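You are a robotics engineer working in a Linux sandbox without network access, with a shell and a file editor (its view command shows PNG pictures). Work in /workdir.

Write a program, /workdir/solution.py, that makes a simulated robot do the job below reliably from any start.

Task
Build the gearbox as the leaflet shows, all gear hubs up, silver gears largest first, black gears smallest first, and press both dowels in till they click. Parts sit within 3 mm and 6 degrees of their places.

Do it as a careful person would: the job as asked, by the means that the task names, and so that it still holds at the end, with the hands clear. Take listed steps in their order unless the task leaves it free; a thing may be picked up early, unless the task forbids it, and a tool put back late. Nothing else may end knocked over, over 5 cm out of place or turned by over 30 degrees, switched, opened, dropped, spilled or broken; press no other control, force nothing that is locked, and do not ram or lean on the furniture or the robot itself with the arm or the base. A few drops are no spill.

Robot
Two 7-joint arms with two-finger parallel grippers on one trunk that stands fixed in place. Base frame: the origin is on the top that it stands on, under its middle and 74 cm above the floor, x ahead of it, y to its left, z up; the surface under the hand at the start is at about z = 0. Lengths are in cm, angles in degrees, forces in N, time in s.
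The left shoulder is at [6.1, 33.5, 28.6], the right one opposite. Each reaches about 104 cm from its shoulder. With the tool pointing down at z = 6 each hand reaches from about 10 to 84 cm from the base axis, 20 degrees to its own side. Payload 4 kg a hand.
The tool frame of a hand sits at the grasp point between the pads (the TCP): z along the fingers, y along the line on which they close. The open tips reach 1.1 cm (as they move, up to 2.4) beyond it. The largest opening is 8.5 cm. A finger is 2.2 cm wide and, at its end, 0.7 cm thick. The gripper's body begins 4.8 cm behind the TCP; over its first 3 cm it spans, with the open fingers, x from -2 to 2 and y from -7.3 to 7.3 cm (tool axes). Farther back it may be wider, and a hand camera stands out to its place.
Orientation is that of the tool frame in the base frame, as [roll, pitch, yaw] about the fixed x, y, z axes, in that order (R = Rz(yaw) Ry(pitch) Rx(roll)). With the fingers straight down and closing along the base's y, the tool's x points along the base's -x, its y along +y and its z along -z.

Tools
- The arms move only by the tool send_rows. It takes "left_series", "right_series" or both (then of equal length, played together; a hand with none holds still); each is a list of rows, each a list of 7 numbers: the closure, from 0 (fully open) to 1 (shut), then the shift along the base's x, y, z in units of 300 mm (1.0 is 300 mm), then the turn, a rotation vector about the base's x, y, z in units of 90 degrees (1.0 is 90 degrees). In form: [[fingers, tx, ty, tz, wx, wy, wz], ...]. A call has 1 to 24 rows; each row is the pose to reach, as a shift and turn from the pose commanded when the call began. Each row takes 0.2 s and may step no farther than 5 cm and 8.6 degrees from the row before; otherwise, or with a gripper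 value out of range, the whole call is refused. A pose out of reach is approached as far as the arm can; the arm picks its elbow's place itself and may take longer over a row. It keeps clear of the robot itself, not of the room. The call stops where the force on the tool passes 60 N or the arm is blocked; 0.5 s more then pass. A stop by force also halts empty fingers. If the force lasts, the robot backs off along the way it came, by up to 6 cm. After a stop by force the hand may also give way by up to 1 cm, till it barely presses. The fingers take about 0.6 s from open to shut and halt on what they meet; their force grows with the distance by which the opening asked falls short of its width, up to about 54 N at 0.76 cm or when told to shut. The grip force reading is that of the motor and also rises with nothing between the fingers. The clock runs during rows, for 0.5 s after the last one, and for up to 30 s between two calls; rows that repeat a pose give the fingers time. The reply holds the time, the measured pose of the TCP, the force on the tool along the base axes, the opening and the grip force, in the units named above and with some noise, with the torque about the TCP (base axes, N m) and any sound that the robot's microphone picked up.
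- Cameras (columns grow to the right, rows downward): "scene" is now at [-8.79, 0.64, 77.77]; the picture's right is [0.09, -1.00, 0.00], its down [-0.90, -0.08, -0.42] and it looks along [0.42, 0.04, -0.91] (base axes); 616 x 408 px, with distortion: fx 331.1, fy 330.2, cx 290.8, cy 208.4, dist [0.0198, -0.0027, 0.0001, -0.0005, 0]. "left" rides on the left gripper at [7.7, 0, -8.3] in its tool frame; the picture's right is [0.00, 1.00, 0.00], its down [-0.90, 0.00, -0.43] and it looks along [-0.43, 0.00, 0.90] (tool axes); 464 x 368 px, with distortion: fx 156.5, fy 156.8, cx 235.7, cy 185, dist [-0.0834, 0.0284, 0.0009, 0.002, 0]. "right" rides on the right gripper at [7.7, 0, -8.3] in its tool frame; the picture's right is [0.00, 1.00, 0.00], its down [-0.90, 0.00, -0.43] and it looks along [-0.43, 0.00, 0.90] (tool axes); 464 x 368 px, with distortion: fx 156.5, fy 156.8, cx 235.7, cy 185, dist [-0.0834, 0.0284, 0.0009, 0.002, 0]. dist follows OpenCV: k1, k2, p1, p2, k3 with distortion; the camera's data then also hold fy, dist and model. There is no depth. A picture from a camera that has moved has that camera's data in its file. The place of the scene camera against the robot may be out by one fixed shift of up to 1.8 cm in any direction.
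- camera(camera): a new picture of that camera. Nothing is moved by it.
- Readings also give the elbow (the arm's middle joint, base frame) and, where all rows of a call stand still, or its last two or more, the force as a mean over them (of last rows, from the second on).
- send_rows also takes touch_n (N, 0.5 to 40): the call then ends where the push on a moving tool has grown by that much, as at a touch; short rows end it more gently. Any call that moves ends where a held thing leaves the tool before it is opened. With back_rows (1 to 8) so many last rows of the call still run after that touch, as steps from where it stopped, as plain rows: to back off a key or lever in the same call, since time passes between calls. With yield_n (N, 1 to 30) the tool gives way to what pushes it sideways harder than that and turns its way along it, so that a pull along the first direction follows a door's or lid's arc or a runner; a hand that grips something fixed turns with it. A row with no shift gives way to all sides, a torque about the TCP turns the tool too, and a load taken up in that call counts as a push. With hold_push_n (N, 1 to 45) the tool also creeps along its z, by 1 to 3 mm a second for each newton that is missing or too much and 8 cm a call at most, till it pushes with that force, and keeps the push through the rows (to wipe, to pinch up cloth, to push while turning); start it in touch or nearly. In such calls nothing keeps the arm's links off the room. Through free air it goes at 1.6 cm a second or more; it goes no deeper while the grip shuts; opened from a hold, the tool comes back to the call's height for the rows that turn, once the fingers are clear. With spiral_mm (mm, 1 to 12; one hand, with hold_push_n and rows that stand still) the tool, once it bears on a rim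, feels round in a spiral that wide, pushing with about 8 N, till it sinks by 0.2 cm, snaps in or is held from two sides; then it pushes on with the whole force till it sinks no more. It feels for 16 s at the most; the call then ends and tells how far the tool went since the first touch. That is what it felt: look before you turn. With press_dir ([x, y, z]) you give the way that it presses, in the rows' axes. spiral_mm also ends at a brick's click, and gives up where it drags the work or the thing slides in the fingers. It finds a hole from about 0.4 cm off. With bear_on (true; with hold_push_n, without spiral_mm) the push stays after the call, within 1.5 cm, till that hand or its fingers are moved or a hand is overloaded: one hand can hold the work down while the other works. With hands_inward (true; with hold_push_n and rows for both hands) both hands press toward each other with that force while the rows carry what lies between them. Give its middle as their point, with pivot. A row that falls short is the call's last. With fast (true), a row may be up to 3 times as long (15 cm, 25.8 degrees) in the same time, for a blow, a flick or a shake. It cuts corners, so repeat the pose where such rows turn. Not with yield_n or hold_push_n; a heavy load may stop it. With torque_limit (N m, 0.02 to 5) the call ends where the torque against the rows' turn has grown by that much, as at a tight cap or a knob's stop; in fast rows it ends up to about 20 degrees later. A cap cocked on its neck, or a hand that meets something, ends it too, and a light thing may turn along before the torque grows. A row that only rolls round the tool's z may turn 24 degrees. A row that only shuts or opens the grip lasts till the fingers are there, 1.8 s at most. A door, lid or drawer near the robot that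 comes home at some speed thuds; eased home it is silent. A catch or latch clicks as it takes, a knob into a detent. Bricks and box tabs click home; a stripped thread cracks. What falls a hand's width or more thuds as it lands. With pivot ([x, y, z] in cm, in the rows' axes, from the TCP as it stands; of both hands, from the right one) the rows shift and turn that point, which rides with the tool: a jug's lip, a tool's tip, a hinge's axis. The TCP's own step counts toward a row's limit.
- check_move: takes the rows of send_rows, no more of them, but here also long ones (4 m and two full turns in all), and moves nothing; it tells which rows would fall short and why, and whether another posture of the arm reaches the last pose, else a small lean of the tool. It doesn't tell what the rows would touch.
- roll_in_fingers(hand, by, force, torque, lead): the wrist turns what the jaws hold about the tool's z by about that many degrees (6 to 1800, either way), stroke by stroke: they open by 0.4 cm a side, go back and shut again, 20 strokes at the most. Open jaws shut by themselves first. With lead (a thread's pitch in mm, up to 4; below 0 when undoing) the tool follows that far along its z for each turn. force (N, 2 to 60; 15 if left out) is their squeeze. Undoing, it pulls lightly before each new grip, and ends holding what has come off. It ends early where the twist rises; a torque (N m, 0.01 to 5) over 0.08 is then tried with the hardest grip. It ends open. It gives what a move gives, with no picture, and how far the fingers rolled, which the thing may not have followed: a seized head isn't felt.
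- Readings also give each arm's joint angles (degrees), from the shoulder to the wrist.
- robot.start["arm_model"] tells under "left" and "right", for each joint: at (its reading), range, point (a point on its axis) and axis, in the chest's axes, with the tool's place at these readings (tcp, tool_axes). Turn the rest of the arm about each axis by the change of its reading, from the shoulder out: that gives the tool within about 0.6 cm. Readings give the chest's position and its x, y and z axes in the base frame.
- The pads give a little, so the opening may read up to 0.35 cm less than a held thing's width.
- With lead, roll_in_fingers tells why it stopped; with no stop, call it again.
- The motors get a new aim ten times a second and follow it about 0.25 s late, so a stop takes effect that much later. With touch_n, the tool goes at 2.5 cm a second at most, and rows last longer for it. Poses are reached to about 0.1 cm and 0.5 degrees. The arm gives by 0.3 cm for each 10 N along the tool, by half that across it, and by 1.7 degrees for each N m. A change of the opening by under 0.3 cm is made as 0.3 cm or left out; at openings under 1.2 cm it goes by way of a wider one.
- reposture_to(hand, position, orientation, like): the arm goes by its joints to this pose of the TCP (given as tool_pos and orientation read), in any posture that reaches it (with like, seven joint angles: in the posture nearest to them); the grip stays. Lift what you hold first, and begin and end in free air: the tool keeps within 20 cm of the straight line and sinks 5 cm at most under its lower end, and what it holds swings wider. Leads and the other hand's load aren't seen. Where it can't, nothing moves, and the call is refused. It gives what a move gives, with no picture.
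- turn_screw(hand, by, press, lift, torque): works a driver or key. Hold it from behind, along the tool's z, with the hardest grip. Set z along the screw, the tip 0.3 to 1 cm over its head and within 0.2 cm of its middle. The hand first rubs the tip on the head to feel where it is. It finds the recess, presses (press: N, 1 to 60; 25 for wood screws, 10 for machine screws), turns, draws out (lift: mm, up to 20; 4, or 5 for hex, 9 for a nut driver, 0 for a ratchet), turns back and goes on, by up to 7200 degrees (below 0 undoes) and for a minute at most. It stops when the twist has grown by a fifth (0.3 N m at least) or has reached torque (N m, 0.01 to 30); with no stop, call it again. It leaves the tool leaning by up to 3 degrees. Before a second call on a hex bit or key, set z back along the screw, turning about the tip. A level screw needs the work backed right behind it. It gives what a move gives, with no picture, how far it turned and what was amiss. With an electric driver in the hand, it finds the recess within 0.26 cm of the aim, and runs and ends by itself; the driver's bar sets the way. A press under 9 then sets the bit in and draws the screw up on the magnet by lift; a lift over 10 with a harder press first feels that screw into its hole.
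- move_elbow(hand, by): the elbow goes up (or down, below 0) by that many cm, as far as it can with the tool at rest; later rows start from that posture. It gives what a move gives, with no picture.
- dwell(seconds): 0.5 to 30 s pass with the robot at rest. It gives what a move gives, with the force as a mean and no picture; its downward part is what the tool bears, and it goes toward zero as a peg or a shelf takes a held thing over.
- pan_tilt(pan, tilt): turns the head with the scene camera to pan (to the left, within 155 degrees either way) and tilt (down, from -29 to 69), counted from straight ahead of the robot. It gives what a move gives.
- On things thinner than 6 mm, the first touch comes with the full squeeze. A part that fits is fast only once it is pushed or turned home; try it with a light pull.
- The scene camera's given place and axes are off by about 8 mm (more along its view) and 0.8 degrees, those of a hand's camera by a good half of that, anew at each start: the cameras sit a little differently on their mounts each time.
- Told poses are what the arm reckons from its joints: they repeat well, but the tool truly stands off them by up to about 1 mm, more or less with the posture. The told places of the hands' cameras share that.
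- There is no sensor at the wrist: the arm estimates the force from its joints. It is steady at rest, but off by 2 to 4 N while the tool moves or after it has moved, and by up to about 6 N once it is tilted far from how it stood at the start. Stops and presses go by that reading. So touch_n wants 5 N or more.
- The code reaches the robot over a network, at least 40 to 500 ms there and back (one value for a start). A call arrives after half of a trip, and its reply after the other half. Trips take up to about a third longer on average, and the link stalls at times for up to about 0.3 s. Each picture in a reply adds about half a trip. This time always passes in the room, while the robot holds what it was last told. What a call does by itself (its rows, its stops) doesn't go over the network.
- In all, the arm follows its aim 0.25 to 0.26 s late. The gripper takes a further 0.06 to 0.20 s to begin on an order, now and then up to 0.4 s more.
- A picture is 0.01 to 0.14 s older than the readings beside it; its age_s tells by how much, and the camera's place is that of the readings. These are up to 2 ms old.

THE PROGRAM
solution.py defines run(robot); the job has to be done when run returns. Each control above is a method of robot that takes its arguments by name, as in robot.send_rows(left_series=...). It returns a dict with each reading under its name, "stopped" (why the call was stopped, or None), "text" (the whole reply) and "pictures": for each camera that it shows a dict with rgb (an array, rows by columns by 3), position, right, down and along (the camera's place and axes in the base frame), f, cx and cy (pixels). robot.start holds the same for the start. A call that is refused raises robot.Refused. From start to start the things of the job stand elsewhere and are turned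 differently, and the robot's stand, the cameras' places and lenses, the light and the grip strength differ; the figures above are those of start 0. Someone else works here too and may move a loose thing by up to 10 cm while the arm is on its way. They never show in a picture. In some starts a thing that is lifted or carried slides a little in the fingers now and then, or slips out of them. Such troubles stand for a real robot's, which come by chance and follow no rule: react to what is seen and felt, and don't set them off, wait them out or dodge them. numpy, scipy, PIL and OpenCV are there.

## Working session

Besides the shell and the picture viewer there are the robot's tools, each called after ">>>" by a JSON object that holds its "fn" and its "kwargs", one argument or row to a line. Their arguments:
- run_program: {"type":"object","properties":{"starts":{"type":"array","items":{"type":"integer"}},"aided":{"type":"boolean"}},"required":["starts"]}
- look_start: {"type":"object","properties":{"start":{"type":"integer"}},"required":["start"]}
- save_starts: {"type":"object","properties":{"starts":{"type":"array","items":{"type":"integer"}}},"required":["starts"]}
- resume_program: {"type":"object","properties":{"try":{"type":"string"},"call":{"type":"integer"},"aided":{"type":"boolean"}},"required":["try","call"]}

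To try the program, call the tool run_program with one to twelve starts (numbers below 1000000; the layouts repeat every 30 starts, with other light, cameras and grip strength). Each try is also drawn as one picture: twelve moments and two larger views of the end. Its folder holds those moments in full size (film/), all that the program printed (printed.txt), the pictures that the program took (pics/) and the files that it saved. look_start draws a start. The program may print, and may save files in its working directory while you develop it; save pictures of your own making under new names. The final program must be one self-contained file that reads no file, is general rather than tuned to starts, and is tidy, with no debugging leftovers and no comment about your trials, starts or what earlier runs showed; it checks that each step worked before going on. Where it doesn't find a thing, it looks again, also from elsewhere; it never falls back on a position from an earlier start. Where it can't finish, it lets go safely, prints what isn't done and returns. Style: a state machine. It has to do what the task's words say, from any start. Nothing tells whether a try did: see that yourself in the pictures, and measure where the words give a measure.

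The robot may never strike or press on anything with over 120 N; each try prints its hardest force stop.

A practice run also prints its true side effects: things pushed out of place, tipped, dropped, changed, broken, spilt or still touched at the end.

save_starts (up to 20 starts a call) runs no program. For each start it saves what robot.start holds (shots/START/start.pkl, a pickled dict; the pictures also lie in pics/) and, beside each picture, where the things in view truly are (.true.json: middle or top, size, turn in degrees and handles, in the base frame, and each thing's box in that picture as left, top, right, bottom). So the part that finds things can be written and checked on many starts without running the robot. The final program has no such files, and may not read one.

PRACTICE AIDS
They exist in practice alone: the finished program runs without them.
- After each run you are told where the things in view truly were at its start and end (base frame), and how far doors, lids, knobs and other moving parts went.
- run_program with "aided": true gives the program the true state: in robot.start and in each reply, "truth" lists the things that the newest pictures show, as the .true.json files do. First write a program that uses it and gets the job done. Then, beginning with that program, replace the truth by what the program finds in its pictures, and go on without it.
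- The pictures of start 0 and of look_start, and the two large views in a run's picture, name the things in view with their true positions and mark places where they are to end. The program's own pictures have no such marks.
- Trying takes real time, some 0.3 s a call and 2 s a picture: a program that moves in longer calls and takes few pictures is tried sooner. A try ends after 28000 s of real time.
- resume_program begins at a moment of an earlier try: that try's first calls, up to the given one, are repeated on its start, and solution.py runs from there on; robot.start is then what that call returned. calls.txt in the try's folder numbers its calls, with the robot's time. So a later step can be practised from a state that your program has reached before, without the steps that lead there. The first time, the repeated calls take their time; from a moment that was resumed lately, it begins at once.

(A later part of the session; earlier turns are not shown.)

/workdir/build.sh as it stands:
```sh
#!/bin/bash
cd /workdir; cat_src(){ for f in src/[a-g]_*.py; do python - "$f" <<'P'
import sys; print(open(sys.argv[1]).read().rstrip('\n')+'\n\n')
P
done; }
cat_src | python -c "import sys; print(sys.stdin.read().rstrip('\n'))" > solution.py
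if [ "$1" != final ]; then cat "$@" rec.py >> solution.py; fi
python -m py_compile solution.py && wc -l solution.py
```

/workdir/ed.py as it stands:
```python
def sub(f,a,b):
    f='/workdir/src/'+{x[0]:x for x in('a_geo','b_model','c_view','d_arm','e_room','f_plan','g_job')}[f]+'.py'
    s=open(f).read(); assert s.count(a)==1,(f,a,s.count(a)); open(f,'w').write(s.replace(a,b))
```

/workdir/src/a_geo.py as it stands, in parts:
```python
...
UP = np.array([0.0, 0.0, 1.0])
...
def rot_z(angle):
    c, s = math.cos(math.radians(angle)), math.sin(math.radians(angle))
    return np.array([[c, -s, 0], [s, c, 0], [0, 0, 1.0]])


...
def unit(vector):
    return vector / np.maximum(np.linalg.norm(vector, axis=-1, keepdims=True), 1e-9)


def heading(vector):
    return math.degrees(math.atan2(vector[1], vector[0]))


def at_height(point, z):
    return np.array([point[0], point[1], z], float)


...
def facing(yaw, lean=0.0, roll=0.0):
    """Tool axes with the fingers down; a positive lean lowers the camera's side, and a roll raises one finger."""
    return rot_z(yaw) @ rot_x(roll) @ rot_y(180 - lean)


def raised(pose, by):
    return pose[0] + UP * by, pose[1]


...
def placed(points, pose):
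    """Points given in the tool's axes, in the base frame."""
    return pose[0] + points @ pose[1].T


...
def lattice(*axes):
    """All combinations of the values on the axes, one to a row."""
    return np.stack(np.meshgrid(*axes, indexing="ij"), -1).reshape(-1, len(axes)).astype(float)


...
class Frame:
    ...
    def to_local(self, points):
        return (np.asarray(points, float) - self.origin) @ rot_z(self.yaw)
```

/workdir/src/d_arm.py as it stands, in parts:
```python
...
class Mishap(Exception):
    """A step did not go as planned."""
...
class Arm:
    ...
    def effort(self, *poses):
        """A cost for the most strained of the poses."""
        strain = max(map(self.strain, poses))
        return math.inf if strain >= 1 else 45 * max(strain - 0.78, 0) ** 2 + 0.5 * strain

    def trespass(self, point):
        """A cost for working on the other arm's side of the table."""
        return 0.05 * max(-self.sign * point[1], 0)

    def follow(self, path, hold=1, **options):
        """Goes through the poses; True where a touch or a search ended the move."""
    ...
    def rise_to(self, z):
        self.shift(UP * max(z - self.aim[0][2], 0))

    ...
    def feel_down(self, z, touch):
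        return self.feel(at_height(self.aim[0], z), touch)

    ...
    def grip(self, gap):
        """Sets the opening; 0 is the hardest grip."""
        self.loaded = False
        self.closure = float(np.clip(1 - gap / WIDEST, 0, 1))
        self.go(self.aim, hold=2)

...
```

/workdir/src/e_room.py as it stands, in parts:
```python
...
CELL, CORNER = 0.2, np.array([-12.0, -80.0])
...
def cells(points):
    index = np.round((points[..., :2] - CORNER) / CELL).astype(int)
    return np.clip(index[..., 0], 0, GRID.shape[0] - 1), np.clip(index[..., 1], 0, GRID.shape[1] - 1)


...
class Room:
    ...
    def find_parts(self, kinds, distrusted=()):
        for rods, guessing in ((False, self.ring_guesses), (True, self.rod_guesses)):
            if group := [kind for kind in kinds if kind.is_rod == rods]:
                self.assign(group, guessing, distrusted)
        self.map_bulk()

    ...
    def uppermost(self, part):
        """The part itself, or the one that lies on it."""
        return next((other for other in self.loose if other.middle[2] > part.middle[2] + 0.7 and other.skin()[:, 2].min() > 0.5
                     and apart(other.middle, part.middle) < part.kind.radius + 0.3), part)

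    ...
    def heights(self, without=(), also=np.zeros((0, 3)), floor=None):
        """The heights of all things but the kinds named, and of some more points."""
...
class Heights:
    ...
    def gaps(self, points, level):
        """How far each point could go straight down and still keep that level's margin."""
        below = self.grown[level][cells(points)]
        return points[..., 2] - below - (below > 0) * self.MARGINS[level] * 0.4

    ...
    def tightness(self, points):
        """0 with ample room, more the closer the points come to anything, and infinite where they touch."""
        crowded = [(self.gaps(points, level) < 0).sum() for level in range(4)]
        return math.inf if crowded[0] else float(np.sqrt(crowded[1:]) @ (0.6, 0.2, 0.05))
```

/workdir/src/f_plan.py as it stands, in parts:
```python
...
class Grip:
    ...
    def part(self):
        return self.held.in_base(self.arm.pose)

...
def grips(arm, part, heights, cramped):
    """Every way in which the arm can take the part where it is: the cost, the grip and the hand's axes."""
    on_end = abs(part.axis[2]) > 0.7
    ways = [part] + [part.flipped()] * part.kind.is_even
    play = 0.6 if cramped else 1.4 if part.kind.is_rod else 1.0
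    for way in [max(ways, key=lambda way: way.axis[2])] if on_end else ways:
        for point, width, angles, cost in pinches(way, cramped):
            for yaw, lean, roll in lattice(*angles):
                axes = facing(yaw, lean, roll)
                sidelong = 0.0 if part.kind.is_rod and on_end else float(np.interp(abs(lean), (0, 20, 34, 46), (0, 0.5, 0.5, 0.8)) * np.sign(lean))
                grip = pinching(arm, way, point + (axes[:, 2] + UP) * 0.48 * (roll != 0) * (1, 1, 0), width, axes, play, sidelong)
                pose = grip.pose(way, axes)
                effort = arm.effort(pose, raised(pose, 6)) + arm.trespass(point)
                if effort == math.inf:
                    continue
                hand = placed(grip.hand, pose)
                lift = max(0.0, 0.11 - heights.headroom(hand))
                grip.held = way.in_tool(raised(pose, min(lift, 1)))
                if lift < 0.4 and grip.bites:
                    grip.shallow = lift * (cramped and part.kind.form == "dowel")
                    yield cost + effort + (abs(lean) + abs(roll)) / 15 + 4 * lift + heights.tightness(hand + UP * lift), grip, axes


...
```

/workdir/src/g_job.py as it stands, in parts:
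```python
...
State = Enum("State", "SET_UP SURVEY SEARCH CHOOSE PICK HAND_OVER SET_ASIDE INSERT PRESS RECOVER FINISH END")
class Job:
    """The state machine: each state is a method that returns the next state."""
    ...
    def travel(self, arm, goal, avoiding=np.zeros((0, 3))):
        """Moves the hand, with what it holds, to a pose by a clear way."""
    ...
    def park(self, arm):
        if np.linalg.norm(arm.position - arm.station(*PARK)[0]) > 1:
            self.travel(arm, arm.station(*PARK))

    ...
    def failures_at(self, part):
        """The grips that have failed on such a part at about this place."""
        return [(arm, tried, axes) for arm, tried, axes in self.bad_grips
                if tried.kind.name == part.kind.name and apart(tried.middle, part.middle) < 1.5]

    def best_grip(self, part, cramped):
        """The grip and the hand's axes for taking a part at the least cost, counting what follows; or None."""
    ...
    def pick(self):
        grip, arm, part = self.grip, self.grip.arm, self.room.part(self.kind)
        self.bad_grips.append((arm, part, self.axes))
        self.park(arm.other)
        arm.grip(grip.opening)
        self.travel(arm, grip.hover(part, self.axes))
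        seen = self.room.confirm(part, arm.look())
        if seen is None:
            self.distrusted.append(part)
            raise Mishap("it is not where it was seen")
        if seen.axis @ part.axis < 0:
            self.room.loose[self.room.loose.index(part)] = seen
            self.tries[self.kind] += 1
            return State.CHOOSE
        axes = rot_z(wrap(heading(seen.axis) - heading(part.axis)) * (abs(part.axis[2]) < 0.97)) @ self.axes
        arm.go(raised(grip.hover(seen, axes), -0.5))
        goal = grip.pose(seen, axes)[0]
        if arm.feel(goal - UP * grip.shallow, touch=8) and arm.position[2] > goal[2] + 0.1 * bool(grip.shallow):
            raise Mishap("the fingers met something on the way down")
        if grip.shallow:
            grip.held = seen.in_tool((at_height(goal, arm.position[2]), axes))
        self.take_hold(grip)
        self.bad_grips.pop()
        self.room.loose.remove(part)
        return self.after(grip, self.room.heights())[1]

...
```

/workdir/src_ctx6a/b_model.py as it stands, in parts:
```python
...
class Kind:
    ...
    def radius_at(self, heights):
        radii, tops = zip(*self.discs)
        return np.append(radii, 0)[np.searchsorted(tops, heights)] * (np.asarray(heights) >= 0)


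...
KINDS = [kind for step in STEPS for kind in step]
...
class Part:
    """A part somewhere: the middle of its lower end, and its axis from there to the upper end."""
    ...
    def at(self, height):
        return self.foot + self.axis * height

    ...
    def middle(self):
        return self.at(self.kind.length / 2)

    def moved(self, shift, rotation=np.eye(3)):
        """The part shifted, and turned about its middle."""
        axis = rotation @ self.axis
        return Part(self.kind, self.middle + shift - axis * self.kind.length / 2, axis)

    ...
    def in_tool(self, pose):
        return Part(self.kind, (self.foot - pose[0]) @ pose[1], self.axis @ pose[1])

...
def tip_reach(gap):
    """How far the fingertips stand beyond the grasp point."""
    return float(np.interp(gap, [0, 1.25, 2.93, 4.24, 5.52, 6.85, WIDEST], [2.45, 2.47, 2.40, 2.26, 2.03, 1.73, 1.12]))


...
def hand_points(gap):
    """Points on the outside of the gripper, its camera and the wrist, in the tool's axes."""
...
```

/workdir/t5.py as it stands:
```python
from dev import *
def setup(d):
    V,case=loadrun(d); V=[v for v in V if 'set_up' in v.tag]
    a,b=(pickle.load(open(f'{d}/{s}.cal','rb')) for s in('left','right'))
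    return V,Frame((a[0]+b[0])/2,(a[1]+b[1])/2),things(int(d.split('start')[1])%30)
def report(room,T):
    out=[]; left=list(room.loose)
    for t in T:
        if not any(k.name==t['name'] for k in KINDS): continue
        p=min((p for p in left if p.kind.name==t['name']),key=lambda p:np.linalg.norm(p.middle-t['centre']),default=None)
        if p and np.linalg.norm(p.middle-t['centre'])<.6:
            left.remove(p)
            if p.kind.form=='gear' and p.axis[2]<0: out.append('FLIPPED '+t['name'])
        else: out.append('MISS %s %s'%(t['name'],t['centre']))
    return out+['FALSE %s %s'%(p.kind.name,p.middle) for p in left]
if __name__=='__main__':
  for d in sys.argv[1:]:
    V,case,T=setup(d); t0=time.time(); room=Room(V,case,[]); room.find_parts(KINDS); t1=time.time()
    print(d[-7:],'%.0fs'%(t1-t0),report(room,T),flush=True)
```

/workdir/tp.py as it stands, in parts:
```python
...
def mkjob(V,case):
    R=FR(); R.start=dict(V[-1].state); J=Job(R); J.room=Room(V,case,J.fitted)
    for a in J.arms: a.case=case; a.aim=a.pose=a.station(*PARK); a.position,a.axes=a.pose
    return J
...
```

```bash
cd /workdir && python - <<'E'
from ed import sub
sub('f','''                grip.held = way.in_tool(raised(pose, min(lift, 1)))
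                if lift < 0.4 and grip.bites:
                    grip.shallow = lift * (cramped and part.kind.form == "dowel")
                    yield''','''                grip.shallow = max(lift - 0.18, 0.01) * by_feel
                grip.held = way.in_tool(raised(pose, grip.shallow or lift))
                if (grip.shallow or lift) < 0.4 and grip.bites:
                    yield''')
sub('f','''    on_end = abs(part.axis[2]) > 0.7
    ways''','''    on_end, by_feel = abs(part.axis[2]) > 0.7, cramped and part.kind.form == "dowel"
    ways''')
sub('g','''arm.position[2] > goal[2] + 0.1 * bool(grip.shallow)''','''arm.position[2] > goal[2] + 0.15 * bool(grip.shallow)''')
E
python u4.py; ./build.sh
```

```text
027_start96 [-4.62 -9.11  1.75]
   12
   4.8 left side w 1.20 yaw -175 lean 0 roll -10 held [1.13 0.05 2.25] cover 0.48 depth 0.22
   4.9 left side w 1.20 yaw -175 lean 0 roll 0 held [ 1.13 -0.    2.23] cover 0.48 depth 0.24
   5.9 right side w 1.20 yaw -175 lean 12 roll -10 held [1.48 0.07 2.13] cover 0.36 depth 0.34
   6.5 left side w 1.20 yaw -175 lean 0 roll -20 held [1.13 0.14 2.36] cover 0.48 depth 0.11
   7.1 right side w 1.20 yaw -175 lean 12 roll -20 held [1.49 0.16 2.18] cover 0.36 depth 0.29
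027_start113 [ 1.31 -8.39  1.42]
   2
   10.1 left end w 2.60 yaw 109 lean 6 roll 0 held [-0.63 -0.    2.19] cover 0.50 depth 0.22
027_start118 [-0.48 -9.42  1.42]
   2
   10.5 left end w 2.68 yaw 111 lean 6 roll 0 held [-0.63 -0.    2.19] cover 0.53 depth 0.22
   10.9 left end w 2.68 yaw 111 lean 0 roll 0 held [-0.75 -0.    2.3 ] cover 0.42 depth 0.11
027_start119 [ 1.3  -9.07  1.42]
   40
   7.6 right end w 2.68 yaw 118 lean 12 roll 0 held [-0.17  0.    2.11] cover 0.69 depth 0.30
   7.7 right end w 2.68 yaw 118 lean 20 roll 0 held [0.   0.   2.21] cover 0.64 depth 0.20
   8.0 left end w 2.60 yaw 106 lean 12 roll 0 held [-0.52  0.    2.18] cover 0.64 depth 0.23
   8.0 right end w 2.68 yaw -62 lean -12 roll 0 held [0.52 0.   2.18] cover 0.64 depth 0.23
   8.0 left end w 2.68 yaw 118 lean 6 roll 0 held [-0.64 -0.    2.05] cover 0.61 depth 0.36
   8.2 left end w 2.60 yaw 106 lean 6 roll 0 held [-0.64  0.    2.05] cover 0.56 depth 0.36
   8.3 right end w 2.60 yaw 106 lean 20 roll 0 held [-0.33  0.    2.34] cover 0.53 depth 0.08
   8.3 right end w 2.68 yaw 118 lean 20 roll 0 held [-0.33 -0.    2.33] cover 0.53 depth 0.08
1866 solution.py
```

```bash
cd /workdir && cat > u6.py <<'E'
from tp import *
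k=KINDS[15]; rng=np.random.default_rng(0)
for d,c,ax0 in (('027_start113',(29.81,-6.2,1.42),(.99,.13,0)),('027_start118',(33,-22.25,1.42),(1,-.06,0))):
    V,case,T=setup('runs/'+d); J=mkjob(V,case); J.room.find_parts(KINDS); J.room.loose=[]; J.fitted+=KINDS[:15]
    h=J.room.heights(without=[k]); out=[]
    for i in range(14):
        ax=rot_z(rng.normal()*4)@unit(np.array(ax0,float)); p=Part(k,np.array(c)+rng.normal(size=3)*(.1,.1,.03)-ax*1.2,ax)
        O=sorted([o for a in J.arms for o in grips(a,p,h,True)],key=lambda o:o[0])
        out.append('%d:%.2f'%(len(O),tip_reach(O[0][1].width)-O[0][1].held.middle[2]) if O else '0')
    print(d,out)
E
python u6.py
```

```text
027_start113 ['2:0.23', '0', '3:0.23', '5:0.21', '0', '9:0.23', '5:0.20', '8:0.22', '3:0.23', '0', '3:0.25', '0', '3:0.19', '9:0.23']
027_start118 ['7:0.20', '0', '0', '1:0.24', '0', '1:0.17', '2:0.19', '0', '2:0.27', '1:0.14', '2:0.18', '4:0.19', '5:0.24', '0']
```

```bash
cd /workdir && python - <<'E'
from ed import sub
sub('e','''        room = cv2.distanceTransform((self.heights().bare == 0).astype(np.uint8), cv2.DIST_L2, 5) * CELL
        places, spots =''','''        room = self.heights().room(0.1)
        places, spots =''')
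sub('e','''    def hides(self, points, eye):
        """Which points something stands in front of."""''','''    def room(self, z):
        """For each cell, how far it is from anything that reaches this height."""
        return cv2.distanceTransform((self.bare < z).astype(np.uint8), cv2.DIST_L2, 5) * CELL

    def hides(self, points, eye):
        """Which points something stands in front of."""''')
sub('f','''def seating(grip, seat, heights):''','''def draggings(arm, part, heights):
    """Ways to draw a lying rod into the open under the shut fingertips: the cost, the arm, its pose and its stroke."""
    along, shares = unit(at_height(part.axis, 0)), np.linspace(0, 1, 9)[:, None, None]
    across, spine = np.cross(UP, along), part.at(np.linspace(0, part.kind.length, 7)[:, None])
    top = part.middle + UP * (part.kind.radius_at(part.kind.length / 2) + tip_reach(0))
    room, passage = heights.room(part.middle[2] + 0.3), heights.room(part.middle[2] - 0.2)
    for sliding, rolling in lattice(range(-4, 5), (0, 0.6, -0.6)):
        way = cells(spine + shares * (sliding * along + rolling * across))
        gain = min(room[way][-1].min(), 3.5) - room[way][0].min()
        if gain > 0.3 and passage[way].min() >= min(passage[way][0].min(), 0.6):
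            stroke = sliding * along + 2 * rolling * across
            for x, y, yaw in lattice((0, 0.7, -0.7), (0, 0.4, -0.4), (90, -90)):
                pose = top + x * along + y * across, facing(heading(along) + yaw)
                cost = arm.effort(pose, raised(pose, 6)) + arm.trespass(top) + abs(x) + abs(y) + 0.2 * abs(sliding) - 3 * gain
                yield cost + 0.1 * heights.tightness(placed(hand_points(0), pose) + shares * stroke), arm, pose, stroke


def seating(grip, seat, heights):''')
sub('g','''CHOOSE PICK HAND_OVER''','''CHOOSE DRAG PICK HAND_OVER''')
sub('g','''        self.tries = Counter()
''','''        self.drag_plan = None
        self.tries = Counter()
''')
sub('g','''            part = self.room.part(self.kind)
            for cramped in (False, True) if part else ():
                if plan := self.best_grip(self.room.uppermost(part), cramped):
                    self.grip, self.axes = plan
                    self.kind = self.grip.held.kind
                    return State.PICK
        raise Mishap("no finger room at it" if part else "it is not in sight")
''','''            if part := self.room.part(self.kind):
                part = self.room.uppermost(part)
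                plan = self.best_grip(part, cramped=False)
                if not plan and not self.failures_at(part):
                    plan = self.best_grip(part, cramped=True)
                self.drag_plan = None if plan else self.best_drag(part)
                if self.drag_plan:
                    self.kind = part.kind
                    return State.DRAG
                if plan := plan or self.best_grip(part, cramped=True):
                    self.grip, self.axes = plan
                    self.kind = part.kind
                    return State.PICK
        raise Mishap("no finger room at it" if part else "it is not in sight")

    def drag(self):
        """Draws a rod that the fingers cannot get around into the open."""
        arm, pose, stroke = self.drag_plan
        self.tries[self.kind] += 0.5
        self.park(arm.other)
        arm.grip(0)
        self.travel(arm, raised(pose, 1.5))
        if not arm.feel_down(pose[0][2] - 0.6, touch=6) or abs(arm.position[2] - pose[0][2]) > 0.45:
            raise Mishap("the fingertips do not bear on it")
        arm.follow([(arm.aim[0] + share * stroke, pose[1]) for share in np.linspace(0, 1, 12)], hold=2)
        arm.rise_to(pose[0][2] + 1)
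        part = self.room.part(self.kind)
        self.room.loose[self.room.loose.index(part)] = part.moved((stroke + part.axis * (stroke @ part.axis)) / 2)
        return State.SEARCH
''')
sub('g','''    def choose(self):''','''    def best_drag(self, part):
        """The arm, pose and stroke for dragging a lying rod, or None."""
        heights = self.room.heights(without=[part.kind])
        ways = [way for arm in self.arms if abs(part.axis[2]) < 0.5 and part.kind.is_rod for way in draggings(arm, part, heights)]
        cost, *plan = min(ways, key=lambda way: way[0], default=[math.inf])
        return plan if cost < math.inf else None

    def choose(self):''')
E
cat > u7.py <<'E'
from tp import *
k=KINDS[15]; rng=np.random.default_rng(0)
for d,c,ax0 in (('027_start96',(28.87,-11.92,1.75),(.98,.08,-.2)),('027_start113',(29.81,-6.2,1.42),(.99,.13,0)),('027_start118',(33,-22.25,1.42),(1,-.06,0)),('027_start119',(34.83,-11.85,1.42),(1,.07,0))):
    V,case,T=setup('runs/'+d); J=mkjob(V,case); J.room.find_parts(KINDS); J.room.loose=[]; J.fitted+=KINDS[:15]
    h=J.room.heights(without=[k]); print(d)
    for i in range(4):
        ax=rot_z(rng.normal()*4)@unit(np.array(ax0,float)); p=Part(k,np.array(c)+rng.normal(size=3)*(.1,.1,.03)-ax*1.2,ax)
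        t0=time.time(); plan=J.best_drag(p)
        if plan:
            q=p.moved((plan[2]+p.axis*(plan[2]@p.axis))/2); O=sorted([o for a in J.arms for o in grips(a,q,h,True)],key=lambda o:o[0])
            print('  ',plan[0].side,plan[1][0]-p.middle,plan[2],case.to_local(q.middle),len(O),'%.1fs'%(time.time()-t0))
        else: print('   none')
E
python u7.py
```

```text
027_start96
   left [-0.7  -0.06  3.05] [-3.88 -1.56 -0.  ] [ -8.49 -10.     2.14] 632 1.0s
   left [-0.7  -0.03  3.05] [-3.94 -1.37 -0.  ] [-8.48 -9.75  2.17] 629 0.9s
   left [-0.7  -0.02  3.05] [-2.96 -1.3  -0.  ] [-7.67 -9.87  2.04] 551 1.0s
   left [-0.7   0.06  3.05] [-4.08 -0.87  0.  ] [-8.6  -9.52  2.12] 602 1.0s
027_start113
   none
   none
   none
   none
027_start118
   left [ 0.67 -0.45  3.05] [ 3.9  -1.48  0.  ] [  3.53 -10.28   1.43] 212 0.8s
   left [ 0.65 -0.47  3.05] [ 3.85 -1.61  0.  ] [  3.43 -10.36   1.46] 306 0.8s
   left [ 0.63 -0.5   3.05] [ 3.78 -1.78  0.  ] [  3.54 -10.47   1.44] 263 0.8s
   left [ 0.68 -0.43  3.05] [ 3.95 -1.36  0.  ] [  3.46 -10.04   1.48] 260 0.9s
027_start119
   right [ 0.08 -0.39  3.05] [ 2.2  -0.79  0.  ] [ 3.51 -9.24  1.38] 16 0.6s
   right [0.   0.   3.05] [ 2.08 -1.06  0.  ] [ 3.4  -9.66  1.43] 133 0.7s
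   right [ 0.04 -0.4   3.05] [ 2.11 -0.99  0.  ] [ 3.42 -9.59  1.4 ] 99 0.7s
   right [ 0.72 -0.37  3.05] [ 2.05 -1.12  0.  ] [ 3.21 -9.42  1.41] 52 0.6s
```

```bash
cd /workdir && cat > u8.py <<'E'
from tp import *
k=KINDS[15]
V,case,T=setup('runs/027_start113'); J=mkjob(V,case); J.room.find_parts(KINDS); J.room.loose=[]; J.fitted+=KINDS[:15]
h=J.room.heights(without=[k]); ax=unit(np.array((.99,.13,0))); p=Part(k,np.array((29.81,-6.2,1.42))-ax*1.2,ax)
W=list(draggings(J.arms[0],p,h)); print(len(W),sorted(w[0] for w in W)[:3])
for c,a,pose,s in W[:18]:
    P=placed(hand_points(0),pose); g=h.gaps(P,0); i=np.argmin(g); print(pose[0]-p.middle,s,'%.1f'%a.effort(pose),g[i],hand_points(0)[i],case.to_local(P[i]))
E
python u8.py
```

```text
162 [np.float64(inf), np.float64(inf), np.float64(inf)]
[0.   0.   3.05] [ 0.16 -1.19  0.  ] 0.3 -3.2599998092651363 [-1.1   0.    2.45] [ 1.17 -7.3   2.02]
[0.   0.   3.05] [ 0.16 -1.19  0.  ] inf -3.2599998092651363 [1.1  0.   2.45] [ 1.17 -7.3   2.02]
[-0.05  0.4   3.05] [ 0.16 -1.19  0.  ] 0.3 -3.2599998092651363 [-1.1   0.    2.45] [ 1.12 -6.91  2.02]
[-0.05  0.4   3.05] [ 0.16 -1.19  0.  ] inf -3.2599998092651363 [0.55 0.   2.45] [ 1.19 -7.45  2.02]
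[ 0.05 -0.4   3.05] [ 0.16 -1.19  0.  ] 0.3 -3.2599998092651363 [-1.1   0.7   2.45] [ 0.53 -7.79  2.02]
[ 0.05 -0.4   3.05] [ 0.16 -1.19  0.  ] inf -3.2599998092651363 [ 1.1  -0.7   2.45] [ 0.53 -7.79  2.02]
[0.69 0.09 3.05] [ 0.16 -1.19  0.  ] 0.3 -3.2599998092651363 [-1.1   0.7   2.45] [ 1.17 -7.3   2.02]
[0.69 0.09 3.05] [ 0.16 -1.19  0.  ] inf -3.2599998092651363 [ 1.1  -0.7   2.45] [ 1.17 -7.3   2.02]
[0.64 0.49 3.05] [ 0.16 -1.19  0.  ] 0.3 -3.9099998092651362 [-1.1 -1.   2.1] [ 2.8  -6.68  2.37]
[0.64 0.49 3.05] [ 0.16 -1.19  0.  ] inf -3.9099998092651362 [1.1 1.  2.1] [ 2.8  -6.68  2.37]
[ 0.75 -0.31  3.05] [ 0.16 -1.19  0.  ] 0.3 -2.559999809265136 [-1.1   1.3   1.75] [ 0.63 -7.78  2.72]
[ 0.75 -0.31  3.05] [ 0.16 -1.19  0.  ] inf -2.5599998092651366 [ 1.1  -1.3   1.75] [ 0.63 -7.78  2.72]
[-0.69 -0.09  3.05] [ 0.16 -1.19  0.  ] 0.3 -3.2599998092651363 [-1.1   0.    2.45] [ 0.48 -7.39  2.02]
[-0.69 -0.09  3.05] [ 0.16 -1.19  0.  ] inf -3.2599998092651363 [1.1  0.   2.45] [ 0.48 -7.39  2.02]
[-0.75  0.31  3.05] [ 0.16 -1.19  0.  ] 0.3 -3.2599998092651363 [-1.1   0.    2.45] [ 0.42 -7.    2.02]
[-0.75  0.31  3.05] [ 0.16 -1.19  0.  ] inf -3.2599998092651363 [0.55 0.   2.45] [ 0.49 -7.54  2.02]
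[-0.64 -0.49  3.05] [ 0.16 -1.19  0.  ] 0.3 -3.2599998092651363 [-1.1   0.    2.45] [ 0.53 -7.79  2.02]
[-0.64 -0.49  3.05] [ 0.16 -1.19  0.  ] inf -3.2599998092651363 [1.1  0.   2.45] [ 0.53 -7.79  2.02]
```

```bash
cd /workdir && python - <<'E'
from ed import sub
sub('f','''lattice(range(-4, 5), (0, 0.6, -0.6)):''','''lattice(range(-4, 5), (0, 0.5, -0.5)):''')
sub('f','''            for x, y, yaw in lattice((0, 0.7, -0.7), (0, 0.4, -0.4), (90, -90)):''','''            offsets = [y for y in (0, 0.45, -0.45, 0.85, -0.85) if abs(y + rolling) < 1]
            for x, y, yaw in lattice((0, 0.6, -0.6, 1.2, -1.2), offsets, (90, -90)):''')
E
python u7.py
cat > h7.py <<'E'

def _choose(s):
    k=next(k for k in KINDS[15:] if s.room.part(k) and s.room.part(k).middle[2]>1) if not s.kind else s.kind
    first=s.kind is None; s.kind=k; part=s.room.part(k)
    if k in s.fitted: return State.FINISH
    if first:
        s.drag_plan=s.best_drag(part); print('drag',part.middle,s.drag_plan and (s.drag_plan[1][0],s.drag_plan[2]))
        if s.drag_plan: return State.DRAG
    print('part',part and (part.middle,part.axis))
    s.due=lambda:[k]
    return _old(s)
_old=Job.choose; Job.choose=_choose
E
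./build.sh h7.py
```

```text
027_start96
   left [-0.6  -0.05  3.05] [-2.9  -1.27 -0.  ] [-7.52 -9.81  2.05] 544 1.5s
   left [-0.58 -0.48  3.05] [-3.95 -1.18 -0.  ] [-8.48 -9.65  2.17] 629 1.5s
   left [-0.6  -0.02  3.05] [-2.97 -1.1  -0.  ] [-7.67 -9.77  2.04] 537 1.6s
   left [-0.6   0.05  3.05] [-4.07 -0.67  0.  ] [-8.59 -9.42  2.12] 610 1.6s
027_start113
   left [ 1.24 -0.34  3.05] [ 2.08 -0.81  0.  ] [ 3.32 -8.66  1.45] 10 1.0s
   left [ 0.65 -0.37  3.05] [ 2.11 -0.75  0.  ] [ 3.5  -8.71  1.43] 7 0.9s
   left [ 0.68 -0.33  3.05] [ 2.16 -0.6   0.  ] [ 3.38 -8.57  1.39] 6 1.2s
   left [ 0.64 -0.39  3.05] [ 2.09 -0.8   0.  ] [ 3.38 -8.79  1.41] 6 1.0s
027_start118
   left [ 0.57 -0.49  3.05] [ 3.92 -1.28  0.  ] [  3.53 -10.18   1.43] 200 1.3s
   left [ 0.55 -0.51  3.05] [ 3.87 -1.42  0.  ] [  3.44 -10.26   1.46] 298 1.4s
   left [ 0.53 -0.53  3.05] [ 3.81 -1.58  0.  ] [  3.56 -10.37   1.44] 251 1.2s
   left [ 0.58 -0.47  3.05] [ 3.96 -1.16  0.  ] [ 3.47 -9.94  1.48] 237 1.4s
027_start119
   right [ 0.09 -0.44  3.05] [ 2.16 -0.59  0.  ] [ 3.49 -9.14  1.38] 6 1.0s
   right [0.   0.   3.05] [ 2.06 -0.86  0.  ] [ 3.4  -9.56  1.43] 124 0.9s
   right [ 0.04 -0.45  3.05] [ 2.09 -0.8   0.  ] [ 3.41 -9.49  1.4 ] 73 0.9s
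   right [ 0.62 -0.43  3.05] [ 2.04 -0.92  0.  ] [ 3.2  -9.32  1.41] 37 0.8s
1930 solution.py
```

>>> {"fn": "run_program", "kwargs": {
  "starts": [148,143,149,126],
  "aided": true
}}

```text
start 148: the program crashed; ended at 187 s after 81 calls; force stops 0; side effects: none; picture: runs/032_start148/film.png
truly, at the start (base frame, cm): black mainshaft middle [44.4, -32.3, 6.7], turned -107.0 degrees; silver layshaft middle [42.9, -37.1, 6.0], turned -107.0 degrees; short kick spindle middle [18.5, -36.7, 3.8], turned 157.0 degrees; largest silver gear middle [58.9, 19.4, 0.8], turned -70.0 degrees; large silver gear middle [15.3, -3.6, 0.8], turned 19.0 degrees; medium silver gear middle [35.8, 12.2, 0.8], turned -10.0 degrees; small silver gear middle [44.2, 22.2, 0.8], turned 145.0 degrees; small black gear middle [45.6, 7.8, 0.8], turned -70.0 degrees; medium black gear middle [28.6, 15.1, 0.8], turned -132.0 degrees; large black gear middle [17.5, 28.6, 0.8], turned -171.0 degrees; kick pinion middle [25.1, -27.7, 0.8], turned -31.0 degrees; kick ratchet middle [27.9, -42.7, 0.5], turned 96.0 degrees; sealed bearing middle [16.8, -19.1, 0.5], turned 100.0 degrees; sealed bearing middle [46.8, -4.8, 0.5], turned -56.0 degrees; hollow dowel middle [33.0, -22.2, 1.4], turned -72.0 degrees; hollow dowel middle [51.2, -17.6, 0.6], turned 73.0 degrees
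truly, at the end (base frame, cm): black mainshaft middle [44.4, -32.3, 6.7], turned -107.0 degrees; silver layshaft middle [42.9, -37.1, 6.0], turned -107.0 degrees; short kick spindle middle [18.5, -36.7, 3.8], turned 157.0 degrees; largest silver gear middle [58.9, 19.4, 0.8], turned -70.0 degrees; large silver gear middle [15.3, -3.6, 0.8], turned 19.0 degrees; medium silver gear middle [35.8, 12.2, 0.8], turned -10.0 degrees; small silver gear middle [44.2, 22.2, 0.8], turned 145.0 degrees; small black gear middle [45.6, 7.8, 0.8], turned -70.0 degrees; medium black gear middle [28.6, 15.1, 0.8], turned -132.0 degrees; large black gear middle [17.5, 28.6, 0.8], turned -171.0 degrees; kick pinion middle [25.1, -27.7, 0.8], turned -31.0 degrees; kick ratchet middle [27.9, -42.7, 0.5], turned 96.0 degrees; sealed bearing middle [16.8, -19.1, 0.5], turned 100.0 degrees; sealed bearing middle [46.8, -4.8, 0.5], turned -56.0 degrees; hollow dowel middle [33.0, -22.2, 1.4], turned -72.0 degrees; hollow dowel middle [51.2, -17.6, 0.6], turned 73.0 degrees
time 186.4 calls 81 pics 33 cpu 48
Traceback (most recent call last):
  File "solution.py", line 1926, in run
    try: J.run()
         ~~~~~^^
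  File "solution.py", line 1442, in run
    state = getattr(self, state.name.lower())()
  File "solution.py", line 1867, in _choose
    k=next(k for k in KINDS[15:] if s.room.part(k) and s.room.part(k).middle[2]>1) if not s.kind else s.kind
      ~~~~^^^^^^^^^^^^^^^^^^^^^^^^^^^^^^^^^^^^^^^^^^^^^^^^^^^^^^^^^^^^^^^^^^^^^^^^
StopIteration

start 143: the program ran to its end; ended at 1268 s after 396 calls; force stops 0; side effects: none; picture: runs/032_start143/film.png
truly, at the start (base frame, cm): black mainshaft middle [31.0, -14.1, 6.7], turned -57.0 degrees; silver layshaft middle [33.8, -18.3, 6.0], turned -57.0 degrees; short kick spindle middle [21.9, -27.1, 3.8], turned -88.0 degrees; largest silver gear middle [12.3, 9.2, 0.8], turned -123.0 degrees; large silver gear middle [38.5, 39.7, 0.8], turned -120.0 degrees; medium silver gear middle [41.7, 7.0, 0.8], turned -16.0 degrees; small silver gear middle [18.2, 54.8, 0.8], turned -20.0 degrees; small black gear middle [49.2, 43.2, 0.8], turned 165.0 degrees; medium black gear middle [21.0, 29.1, 0.8], turned 3.0 degrees; large black gear middle [27.3, 39.6, 0.8], turned -88.0 degrees; kick pinion middle [19.8, -17.2, 0.8], turned 55.0 degrees; kick ratchet middle [43.8, -4.5, 0.5], turned -179.0 degrees; sealed bearing middle [35.1, -36.9, 0.5], turned -147.0 degrees; sealed bearing middle [21.2, -34.4, 0.5], turned -43.0 degrees; hollow dowel middle [29.8, -6.2, 1.4], turned -95.0 degrees; hollow dowel middle [14.2, -26.6, 0.6], turned 53.0 degrees
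truly, at the end (base frame, cm): black mainshaft middle [31.0, -14.1, 6.7], turned -57.0 degrees; silver layshaft middle [33.8, -18.3, 6.0], turned -57.0 degrees; short kick spindle middle [21.9, -27.1, 3.8], turned -88.0 degrees; largest silver gear middle [12.3, 9.2, 0.8], turned -123.0 degrees; large silver gear middle [38.5, 39.7, 0.8], turned -120.0 degrees; medium silver gear middle [41.7, 7.0, 0.8], turned -16.0 degrees; small silver gear middle [18.2, 54.8, 0.8], turned -20.0 degrees; small black gear middle [49.2, 43.2, 0.8], turned 165.0 degrees; medium black gear middle [21.0, 29.1, 0.8], turned 3.0 degrees; large black gear middle [27.3, 39.6, 0.8], turned -88.0 degrees; kick pinion middle [19.8, -17.2, 0.8], turned 55.0 degrees; kick ratchet middle [43.8, -4.5, 0.5], turned -179.0 degrees; sealed bearing middle [35.1, -36.9, 0.5], turned -147.0 degrees; sealed bearing middle [21.2, -34.4, 0.5], turned -43.0 degrees; hollow dowel middle [30.5, -6.2, 1.4], turned -79.0 degrees; hollow dowel middle [31.2, -3.1, 6.4], turned 87.0 degrees
drag [29.78 -6.15  1.39] (array([31.03, -6.43,  4.44]), array([ 2.12, -0.71,  0.  ]))
part (array([29.75, -6.2 ,  1.39]), array([0.99, 0.16, 0.  ]))
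part (array([29.78, -6.22,  1.39]), array([0.99, 0.17, 0.  ]))
part (array([29.77, -6.25,  1.39]), array([0.98, 0.19, 0.  ]))
part (array([29.78, -6.25,  1.39]), array([0.98, 0.2 , 0.  ]))
part (array([29.78, -6.25,  1.39]), array([0.98, 0.2 , 0.  ]))
part (array([29.78, -6.22,  1.39]), array([0.98, 0.18, 0.  ]))
part (array([41.14,  6.19,  1.39]), array([0.43, 0.88, 0.2 ]))
CHOOSE hollow dowel: no finger room at it
part (array([ 14.29, -26.37,   0.6 ]), array([ 0.78, -0.63,  0.  ]))
part (array([ 42.07, -11.96,   0.6 ]), array([ 0.87, -0.5 ,  0.  ]))
part (array([ 42.01, -12.07,   1.2 ]), array([0., 0., 1.]))
Not fitted: short kick spindle (kick), silver layshaft (lay), black mainshaft (main), kick pinion (kick), largest silver gear (lay), kick ratchet (kick), small black gear (main), large silver gear (lay), medium black gear (main), medium silver gear (lay), large black gear (main), small silver gear (lay), sealed bearing (main), sealed bearing (lay), hollow dowel (near boss)
time 1268.3 calls 396 pics 109 cpu 393

start 149: the program ran to its end; ended at 406 s after 172 calls; force stops 0; side effects: none; picture: runs/032_start149/film.png
truly, at the start (base frame, cm): black mainshaft middle [39.8, -18.9, 6.7], turned -89.0 degrees; silver layshaft middle [39.9, -23.9, 6.0], turned -89.0 degrees; short kick spindle middle [25.1, -27.0, 3.8], turned -55.0 degrees; largest silver gear middle [20.0, 11.5, 0.8], turned 156.0 degrees; large silver gear middle [8.3, 15.3, 0.8], turned -55.0 degrees; medium silver gear middle [43.8, 32.7, 0.8], turned 38.0 degrees; small silver gear middle [49.2, 43.3, 0.8], turned 9.0 degrees; small black gear middle [32.2, 22.3, 0.8], turned -168.0 degrees; medium black gear middle [35.6, 40.6, 0.8], turned -78.0 degrees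; large black gear middle [25.1, 39.7, 0.8], turned 21.0 degrees; kick pinion middle [18.1, -11.3, 0.8], turned -38.0 degrees; kick ratchet middle [56.0, -20.4, 0.5], turned 122.0 degrees; sealed bearing middle [27.7, -18.0, 0.5], turned 168.0 degrees; sealed bearing middle [31.2, -25.3, 0.5], turned -102.0 degrees; hollow dowel middle [34.8, -11.9, 1.4], turned -77.0 degrees; hollow dowel middle [41.3, -42.1, 0.6], turned -19.0 degrees
truly, at the end (base frame, cm): black mainshaft middle [39.8, -18.9, 6.7], turned -89.0 degrees; silver layshaft middle [39.9, -23.9, 6.0], turned -89.0 degrees; short kick spindle middle [25.1, -27.0, 3.8], turned -55.0 degrees; largest silver gear middle [20.0, 11.5, 0.8], turned 156.0 degrees; large silver gear middle [8.3, 15.3, 0.8], turned -55.0 degrees; medium silver gear middle [43.8, 32.7, 0.8], turned 38.0 degrees; small silver gear middle [49.2, 43.3, 0.8], turned 9.0 degrees; small black gear middle [32.2, 22.3, 0.8], turned -168.0 degrees; medium black gear middle [35.6, 40.6, 0.8], turned -78.0 degrees; large black gear middle [25.1, 39.7, 0.8], turned 21.0 degrees; kick pinion middle [18.1, -11.3, 0.8], turned -38.0 degrees; kick ratchet middle [56.0, -20.4, 0.5], turned 122.0 degrees; sealed bearing middle [27.7, -18.0, 0.5], turned 168.0 degrees; sealed bearing middle [31.2, -25.3, 0.5], turned -102.0 degrees; hollow dowel middle [36.2, -8.1, 6.4], turned 164.0 degrees; hollow dowel middle [41.3, -42.1, 0.6], turned -19.0 degrees
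drag [ 34.76 -11.82   1.22] (array([ 34.86, -12.26,   4.27]), array([ 2.16, -0.56,  0.  ]))
part (array([ 34.88, -12.02,   1.41]), array([0.94, 0.35, 0.01]))
part (array([ 47.95, -48.06,   0.6 ]), array([ 0.06, -1.  ,  0.  ]))
part (array([41.89, 23.97,  1.2 ]), array([0., 0., 1.]))
Not fitted: short kick spindle (kick), silver layshaft (lay), black mainshaft (main), kick pinion (kick), largest silver gear (lay), kick ratchet (kick), small black gear (main), large silver gear (lay), medium black gear (main), medium silver gear (lay), large black gear (main), small silver gear (lay), sealed bearing (main), sealed bearing (lay), hollow dowel (near boss)
time 405.5 calls 172 pics 44 cpu 93

start 126: the program ran to its end; ended at 458 s after 190 calls; force stops 0; side effects: none; picture: runs/032_start126/film.png
truly, at the start (base frame, cm): black mainshaft middle [44.1, -24.0, 6.7], turned -85.0 degrees; silver layshaft middle [44.5, -28.9, 6.0], turned -85.0 degrees; short kick spindle middle [18.8, -0.1, 3.8], turned 77.0 degrees; largest silver gear middle [34.4, 35.0, 0.8], turned 116.0 degrees; large silver gear middle [45.7, 9.4, 0.8], turned -21.0 degrees; medium silver gear middle [29.2, 26.7, 0.8], turned 96.0 degrees; small silver gear middle [43.9, 32.7, 0.8], turned 127.0 degrees; small black gear middle [19.8, 14.9, 0.8], turned -45.0 degrees; medium black gear middle [17.6, 27.3, 0.8], turned 128.0 degrees; large black gear middle [15.3, 39.0, 0.8], turned 21.0 degrees; kick pinion middle [18.6, 7.5, 0.8], turned 56.0 degrees; kick ratchet middle [24.7, 5.4, 0.5], turned -79.0 degrees; sealed bearing middle [44.8, -14.3, 0.5], turned -164.0 degrees; sealed bearing middle [53.4, -22.6, 0.5], turned -140.0 degrees; hollow dowel middle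 [28.9, -11.9, 1.7], turned 0.0 degrees; hollow dowel middle [33.2, -38.9, 0.6], turned -6.0 degrees
truly, at the end (base frame, cm): black mainshaft middle [44.1, -24.0, 6.7], turned -85.0 degrees; silver layshaft middle [44.5, -28.9, 6.0], turned -85.0 degrees; short kick spindle middle [18.8, -0.1, 3.8], turned 77.0 degrees; largest silver gear middle [34.4, 35.0, 0.8], turned 116.0 degrees; large silver gear middle [45.7, 9.4, 0.8], turned -21.0 degrees; medium silver gear middle [29.2, 26.7, 0.8], turned 96.0 degrees; small silver gear middle [43.9, 32.7, 0.8], turned 127.0 degrees; small black gear middle [19.8, 14.9, 0.8], turned -45.0 degrees; medium black gear middle [17.6, 27.3, 0.8], turned 128.0 degrees; large black gear middle [15.3, 39.0, 0.8], turned 21.0 degrees; kick pinion middle [18.6, 7.5, 0.8], turned 56.0 degrees; kick ratchet middle [24.7, 5.4, 0.5], turned -79.0 degrees; sealed bearing middle [44.8, -14.3, 0.5], turned -164.0 degrees; sealed bearing middle [53.4, -22.6, 0.5], turned -140.0 degrees; hollow dowel middle [36.3, -8.1, 6.4], turned -176.0 degrees; hollow dowel middle [33.2, -38.9, 0.6], turned -6.0 degrees
drag [ 28.86 -11.95   1.69] (array([ 28.27, -11.99,   4.74]), array([-3.92, -1.29,  0.  ]))
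part (array([ 28.8 , -11.96,   1.57]), array([ 0.95,  0.02, -0.31]))
part (array([ 35.93, -47.9 ,   1.2 ]), array([0., 0., 1.]))
INSERT hollow dowel: it goes in by 0.09 cm only
part (array([ 35.9 , -47.96,   1.2 ]), array([0., 0., 1.]))
Not fitted: short kick spindle (kick), silver layshaft (lay), black mainshaft (main), kick pinion (kick), largest silver gear (lay), kick ratchet (kick), small black gear (main), large silver gear (lay), medium black gear (main), medium silver gear (lay), large black gear (main), small silver gear (lay), sealed bearing (main), sealed bearing (lay), hollow dowel (near boss)
time 458.1 calls 190 pics 45 cpu 98
```

```bash
cd /workdir && grep -n "drag\|NOTE" runs/032_start149/moves.txt | sed -E "s/ j \[[^]]*\]//" | cut -c1-230 | head -20; echo; grep "drag \|drag\[" runs/032_start143/moves.txt | grep -v "travel\|park" | sed -E "s/ j \[[^]]*\]//" | cut -c1-200 | head -12; echo; grep NOTE runs/032_start148/moves.txt | cut -c1-200; tail -12 runs/032_start148/moves.txt | cut -c1-200
```

```text
75:74 NOTE found 15
84:82 NOTE verify hollow dowel [ 34.83 -11.9    1.22] [1.   0.08 0.06] -> (array([ 34.76, -11.82,   1.22]), array([0.98, 0.21, 0.06]))
85:83 188.9 drag [hollow dowel] r send  [34.81, -11.93, 9.03] [-180, 0, 150] F [1.2, 1.0, -1.3] gap 0.0  
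86:84 190.9 drag.travel [hollow dowel] r move  [34.8, -11.93, 8.98] [-180, 0, 150] F [0.1, -1.1, -0.8] gap 0.0  ['right hand out of reach, approached as far as the arm can: row 1']
87:85 194.3 drag.travel [hollow dowel] r send  [34.82, -12.3, 5.84] [-180, 0, 102] F [-0.5, -1.4, -1.0] gap 0.0  
88:86 195.8 drag [hollow dowel] r send {'touch_n': 6} [34.85, -12.25, 4.38] [-180, 0, 102] F [-0.3, 0.7, -2.7] gap 0.0  ['stopped in row 1 (right hand)']
89:87 199.2 drag [hollow dowel] r send  [37.01, -12.82, 4.36] [-180, 0, 102] F [-1.1, 0.6, -1.6] gap 0.0  
90:88 200.2 drag [hollow dowel] r send  [36.98, -12.81, 5.26] [-180, 0, 102] F [0.0, 1.5, -3.6] gap 0.0  
99:96 NOTE verify hollow dowel [ 36.82 -11.89   1.28] [0.98 0.21 0.06] -> None
108:104 NOTE verify hollow dowel [ 34.76 -11.89   1.41] [0.97 0.23 0.01] -> (array([ 34.88, -12.02,   1.41]), array([0.94, 0.35, 0.01]))
112:107 NOTE confirm hollow dowel [ 34.88 -12.02   1.41] -> (array([0.02, 0.07, 0.  ]), array([0.94, 0.35, 0.01]))
124:118 NOTE confirm hollow dowel [ 47.95 -48.06   0.6 ] -> (array([-0.51, -0.02,  0.  ]), array([ 0.09, -1.  ,  0.  ]))
152:145 NOTE confirm hollow dowel [41.89 23.97  1.2 ] -> (array([-0.07, -0.04,  0.  ]), array([0., 0., 1.]))

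85 211.7 drag [hollow dowel] r send  [29.81, -6.1, 9.26] [-180, 0, -180] F [-1.3, -0.1, 0.1] gap 0.0  
88 220.1 drag [hollow dowel] r send {'touch_n': 6} [31.0, -6.38, 4.43] [-180, 0, 98] F [-1.5, -0.1, 1.7] gap 0.0  ['stopped in row 2 (right hand)']
89 223.7 drag [hollow dowel] r send  [33.11, -7.14, 4.39] [-180, 0, 98] F [-1.1, 1.0, 0.6] gap 0.0  
90 224.9 drag [hollow dowel] r send  [33.15, -7.08, 5.44] [180, 0, 98] F [-1.8, 1.0, -1.5] gap 0.0  
109 299.7 drag [hollow dowel] r send  [29.74, -6.16, 9.27] [180, 0, -180] F [-2.4, -0.2, 0.7] gap 0.0  
111 305.9 drag [hollow dowel] r send {'touch_n': 6} [29.88, -6.99, 4.42] [-180, 0, 100] F [-1.1, -0.4, 1.7] gap 0.0  ['stopped in row 2 (right hand)']
112 309.5 drag [hollow dowel] r send  [33.87, -6.4, 4.43] [-180, 0, 100] F [-2.1, 0.2, -1.4] gap 0.0  
113 310.7 drag [hollow dowel] r send  [33.87, -6.39, 5.44] [-180, 0, 100] F [-0.8, -0.1, 0.1] gap 0.0  
130 384.4 drag [hollow dowel] r send  [29.71, -6.17, 8.93] [-180, 0, -180] F [-0.4, -0.4, -0.2] gap 0.0  
132 390.6 drag [hollow dowel] r send {'touch_n': 6} [29.87, -6.99, 4.41] [-180, 0, 100] F [-1.3, -1.3, 1.4] gap 0.0  ['stopped in row 2 (right hand)']
133 394.2 drag [hollow dowel] r send  [33.82, -6.33, 4.4] [-180, 0, 100] F [-1.0, -1.4, 0.4] gap 0.0  
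134 395.4 drag [hollow dowel] r send  [33.82, -6.31, 5.48] [-180, 0, 100] F [-1.6, -2.0, -2.2] gap 0.0  

74 NOTE found 15
81 NOTE verify hollow dowel [ 32.99 -22.13   1.18] [ 0.99 -0.09  0.07] -> (array([ 32.97, -22.2 ,   1.18]), array([ 0.99, -0.09,  0.07]))
72 138.2 set_up.tour.look_from [] r send  [10.04, -57.97, 22.03] [-180, 25, -80] F [0.7, 0.6, 2.2] gap 0.0  j [-49, 21, 42, 109, -9, 80, 16] 
73 PIC 30 set_up.tour.look_from
74 141.0 set_up.tour [] r send  [30.07, -57.96, 32.1] [-180, 0, -35] F [0.5, 0.1, 1.3] gap 0.0  j [-23, 5, 26, 99, -2, 76, 15] 
74 NOTE found 15
75 172.3 search.look_around [] r send  [30.03, -57.98, 32.09] [-180, 0, -35] F [0.6, 0.1, 1.4] gap 0.0  j [-23, 5, 26, 99, -3, 76, 15] 
76 177.8 search.look_around.travel [] r send  [32.95, -22.12, 9.0] [180, 0, -90] F [-0.1, 0.6, 0.5] gap 0.0  j [22, 21, 0, 132, 0, 27, -112] 
77 PIC 31 search.look_around
78 182.1 search.look_around.travel [] r send  [33.01, -22.14, 9.0] [180, 0, -15] F [-0.1, 0.3, 0.4] gap 0.0  j [6, 22, -20, 132, 16, 28, -54] 
79 PIC 32 search.look_around
80 186.4 search.look_around.travel [] r send  [33.02, -22.12, 9.02] [-180, 0, 60] F [0.6, 1.0, 1.5] gap 0.0  j [-11, 27, -42, 131, 34, 32, 2] 
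81 PIC 33 search.look_around
81 NOTE verify hollow dowel [ 32.99 -22.13   1.18] [ 0.99 -0.09  0.07] -> (array([ 32.97, -22.2 ,   1.18]), array([ 0.99, -0.09,  0.07]))
```

```bash
cd /workdir && sed -n 80,90p runs/032_start149/calls.txt | cut -c1-150; cat > x2.py <<'E'

def _run(s):
    R=s.robot; arm=s.arms[1]; arm.closure=1.0
    def dow():
        T=R.camera(camera='right')['truth']; T=T['things'] if isinstance(T,dict) else T
        return [(t['centre'],t.get('turn')) for t in T if t['name']=='hollow dowel' and abs(t['centre'][1]+12)<8]
    print(arm.position,dow())
    arm.feel_down(3.6,touch=6); print(arm.position,arm.force)
    arm.follow([arm.aim],hold=4,hold_push_n=8); print(arm.position,arm.force,dow()); arm.aim=arm.pose
    stroke=np.array([1.5,.1,0])
    arm.follow([(arm.aim[0]+k*stroke,arm.aim[1]) for k in np.linspace(0,1,8)],hold=1,hold_push_n=8); print(arm.position,arm.force,dow()); arm.aim=arm.pose
    stroke=np.array([0,-1,0])
    arm.follow([(arm.aim[0]+k*stroke,arm.aim[1]) for k in np.linspace(0,1,8)],hold=1,hold_push_n=8); print(arm.position,arm.force,dow()); arm.aim=arm.pose
    arm.rise_to(8); print(dow())
Job.run=_run
E
./build.sh x2.py
```

```text
80 179.8 s camera
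81 184.7 s send_rows
82 184.8 s camera
83 188.9 s send_rows
84 190.9 s move_elbow
85 194.3 s send_rows
86 195.8 s send_rows
87 199.2 s send_rows
88 200.2 s send_rows
89 201.4 s send_rows
90 206.9 s send_rows
1933 solution.py
```

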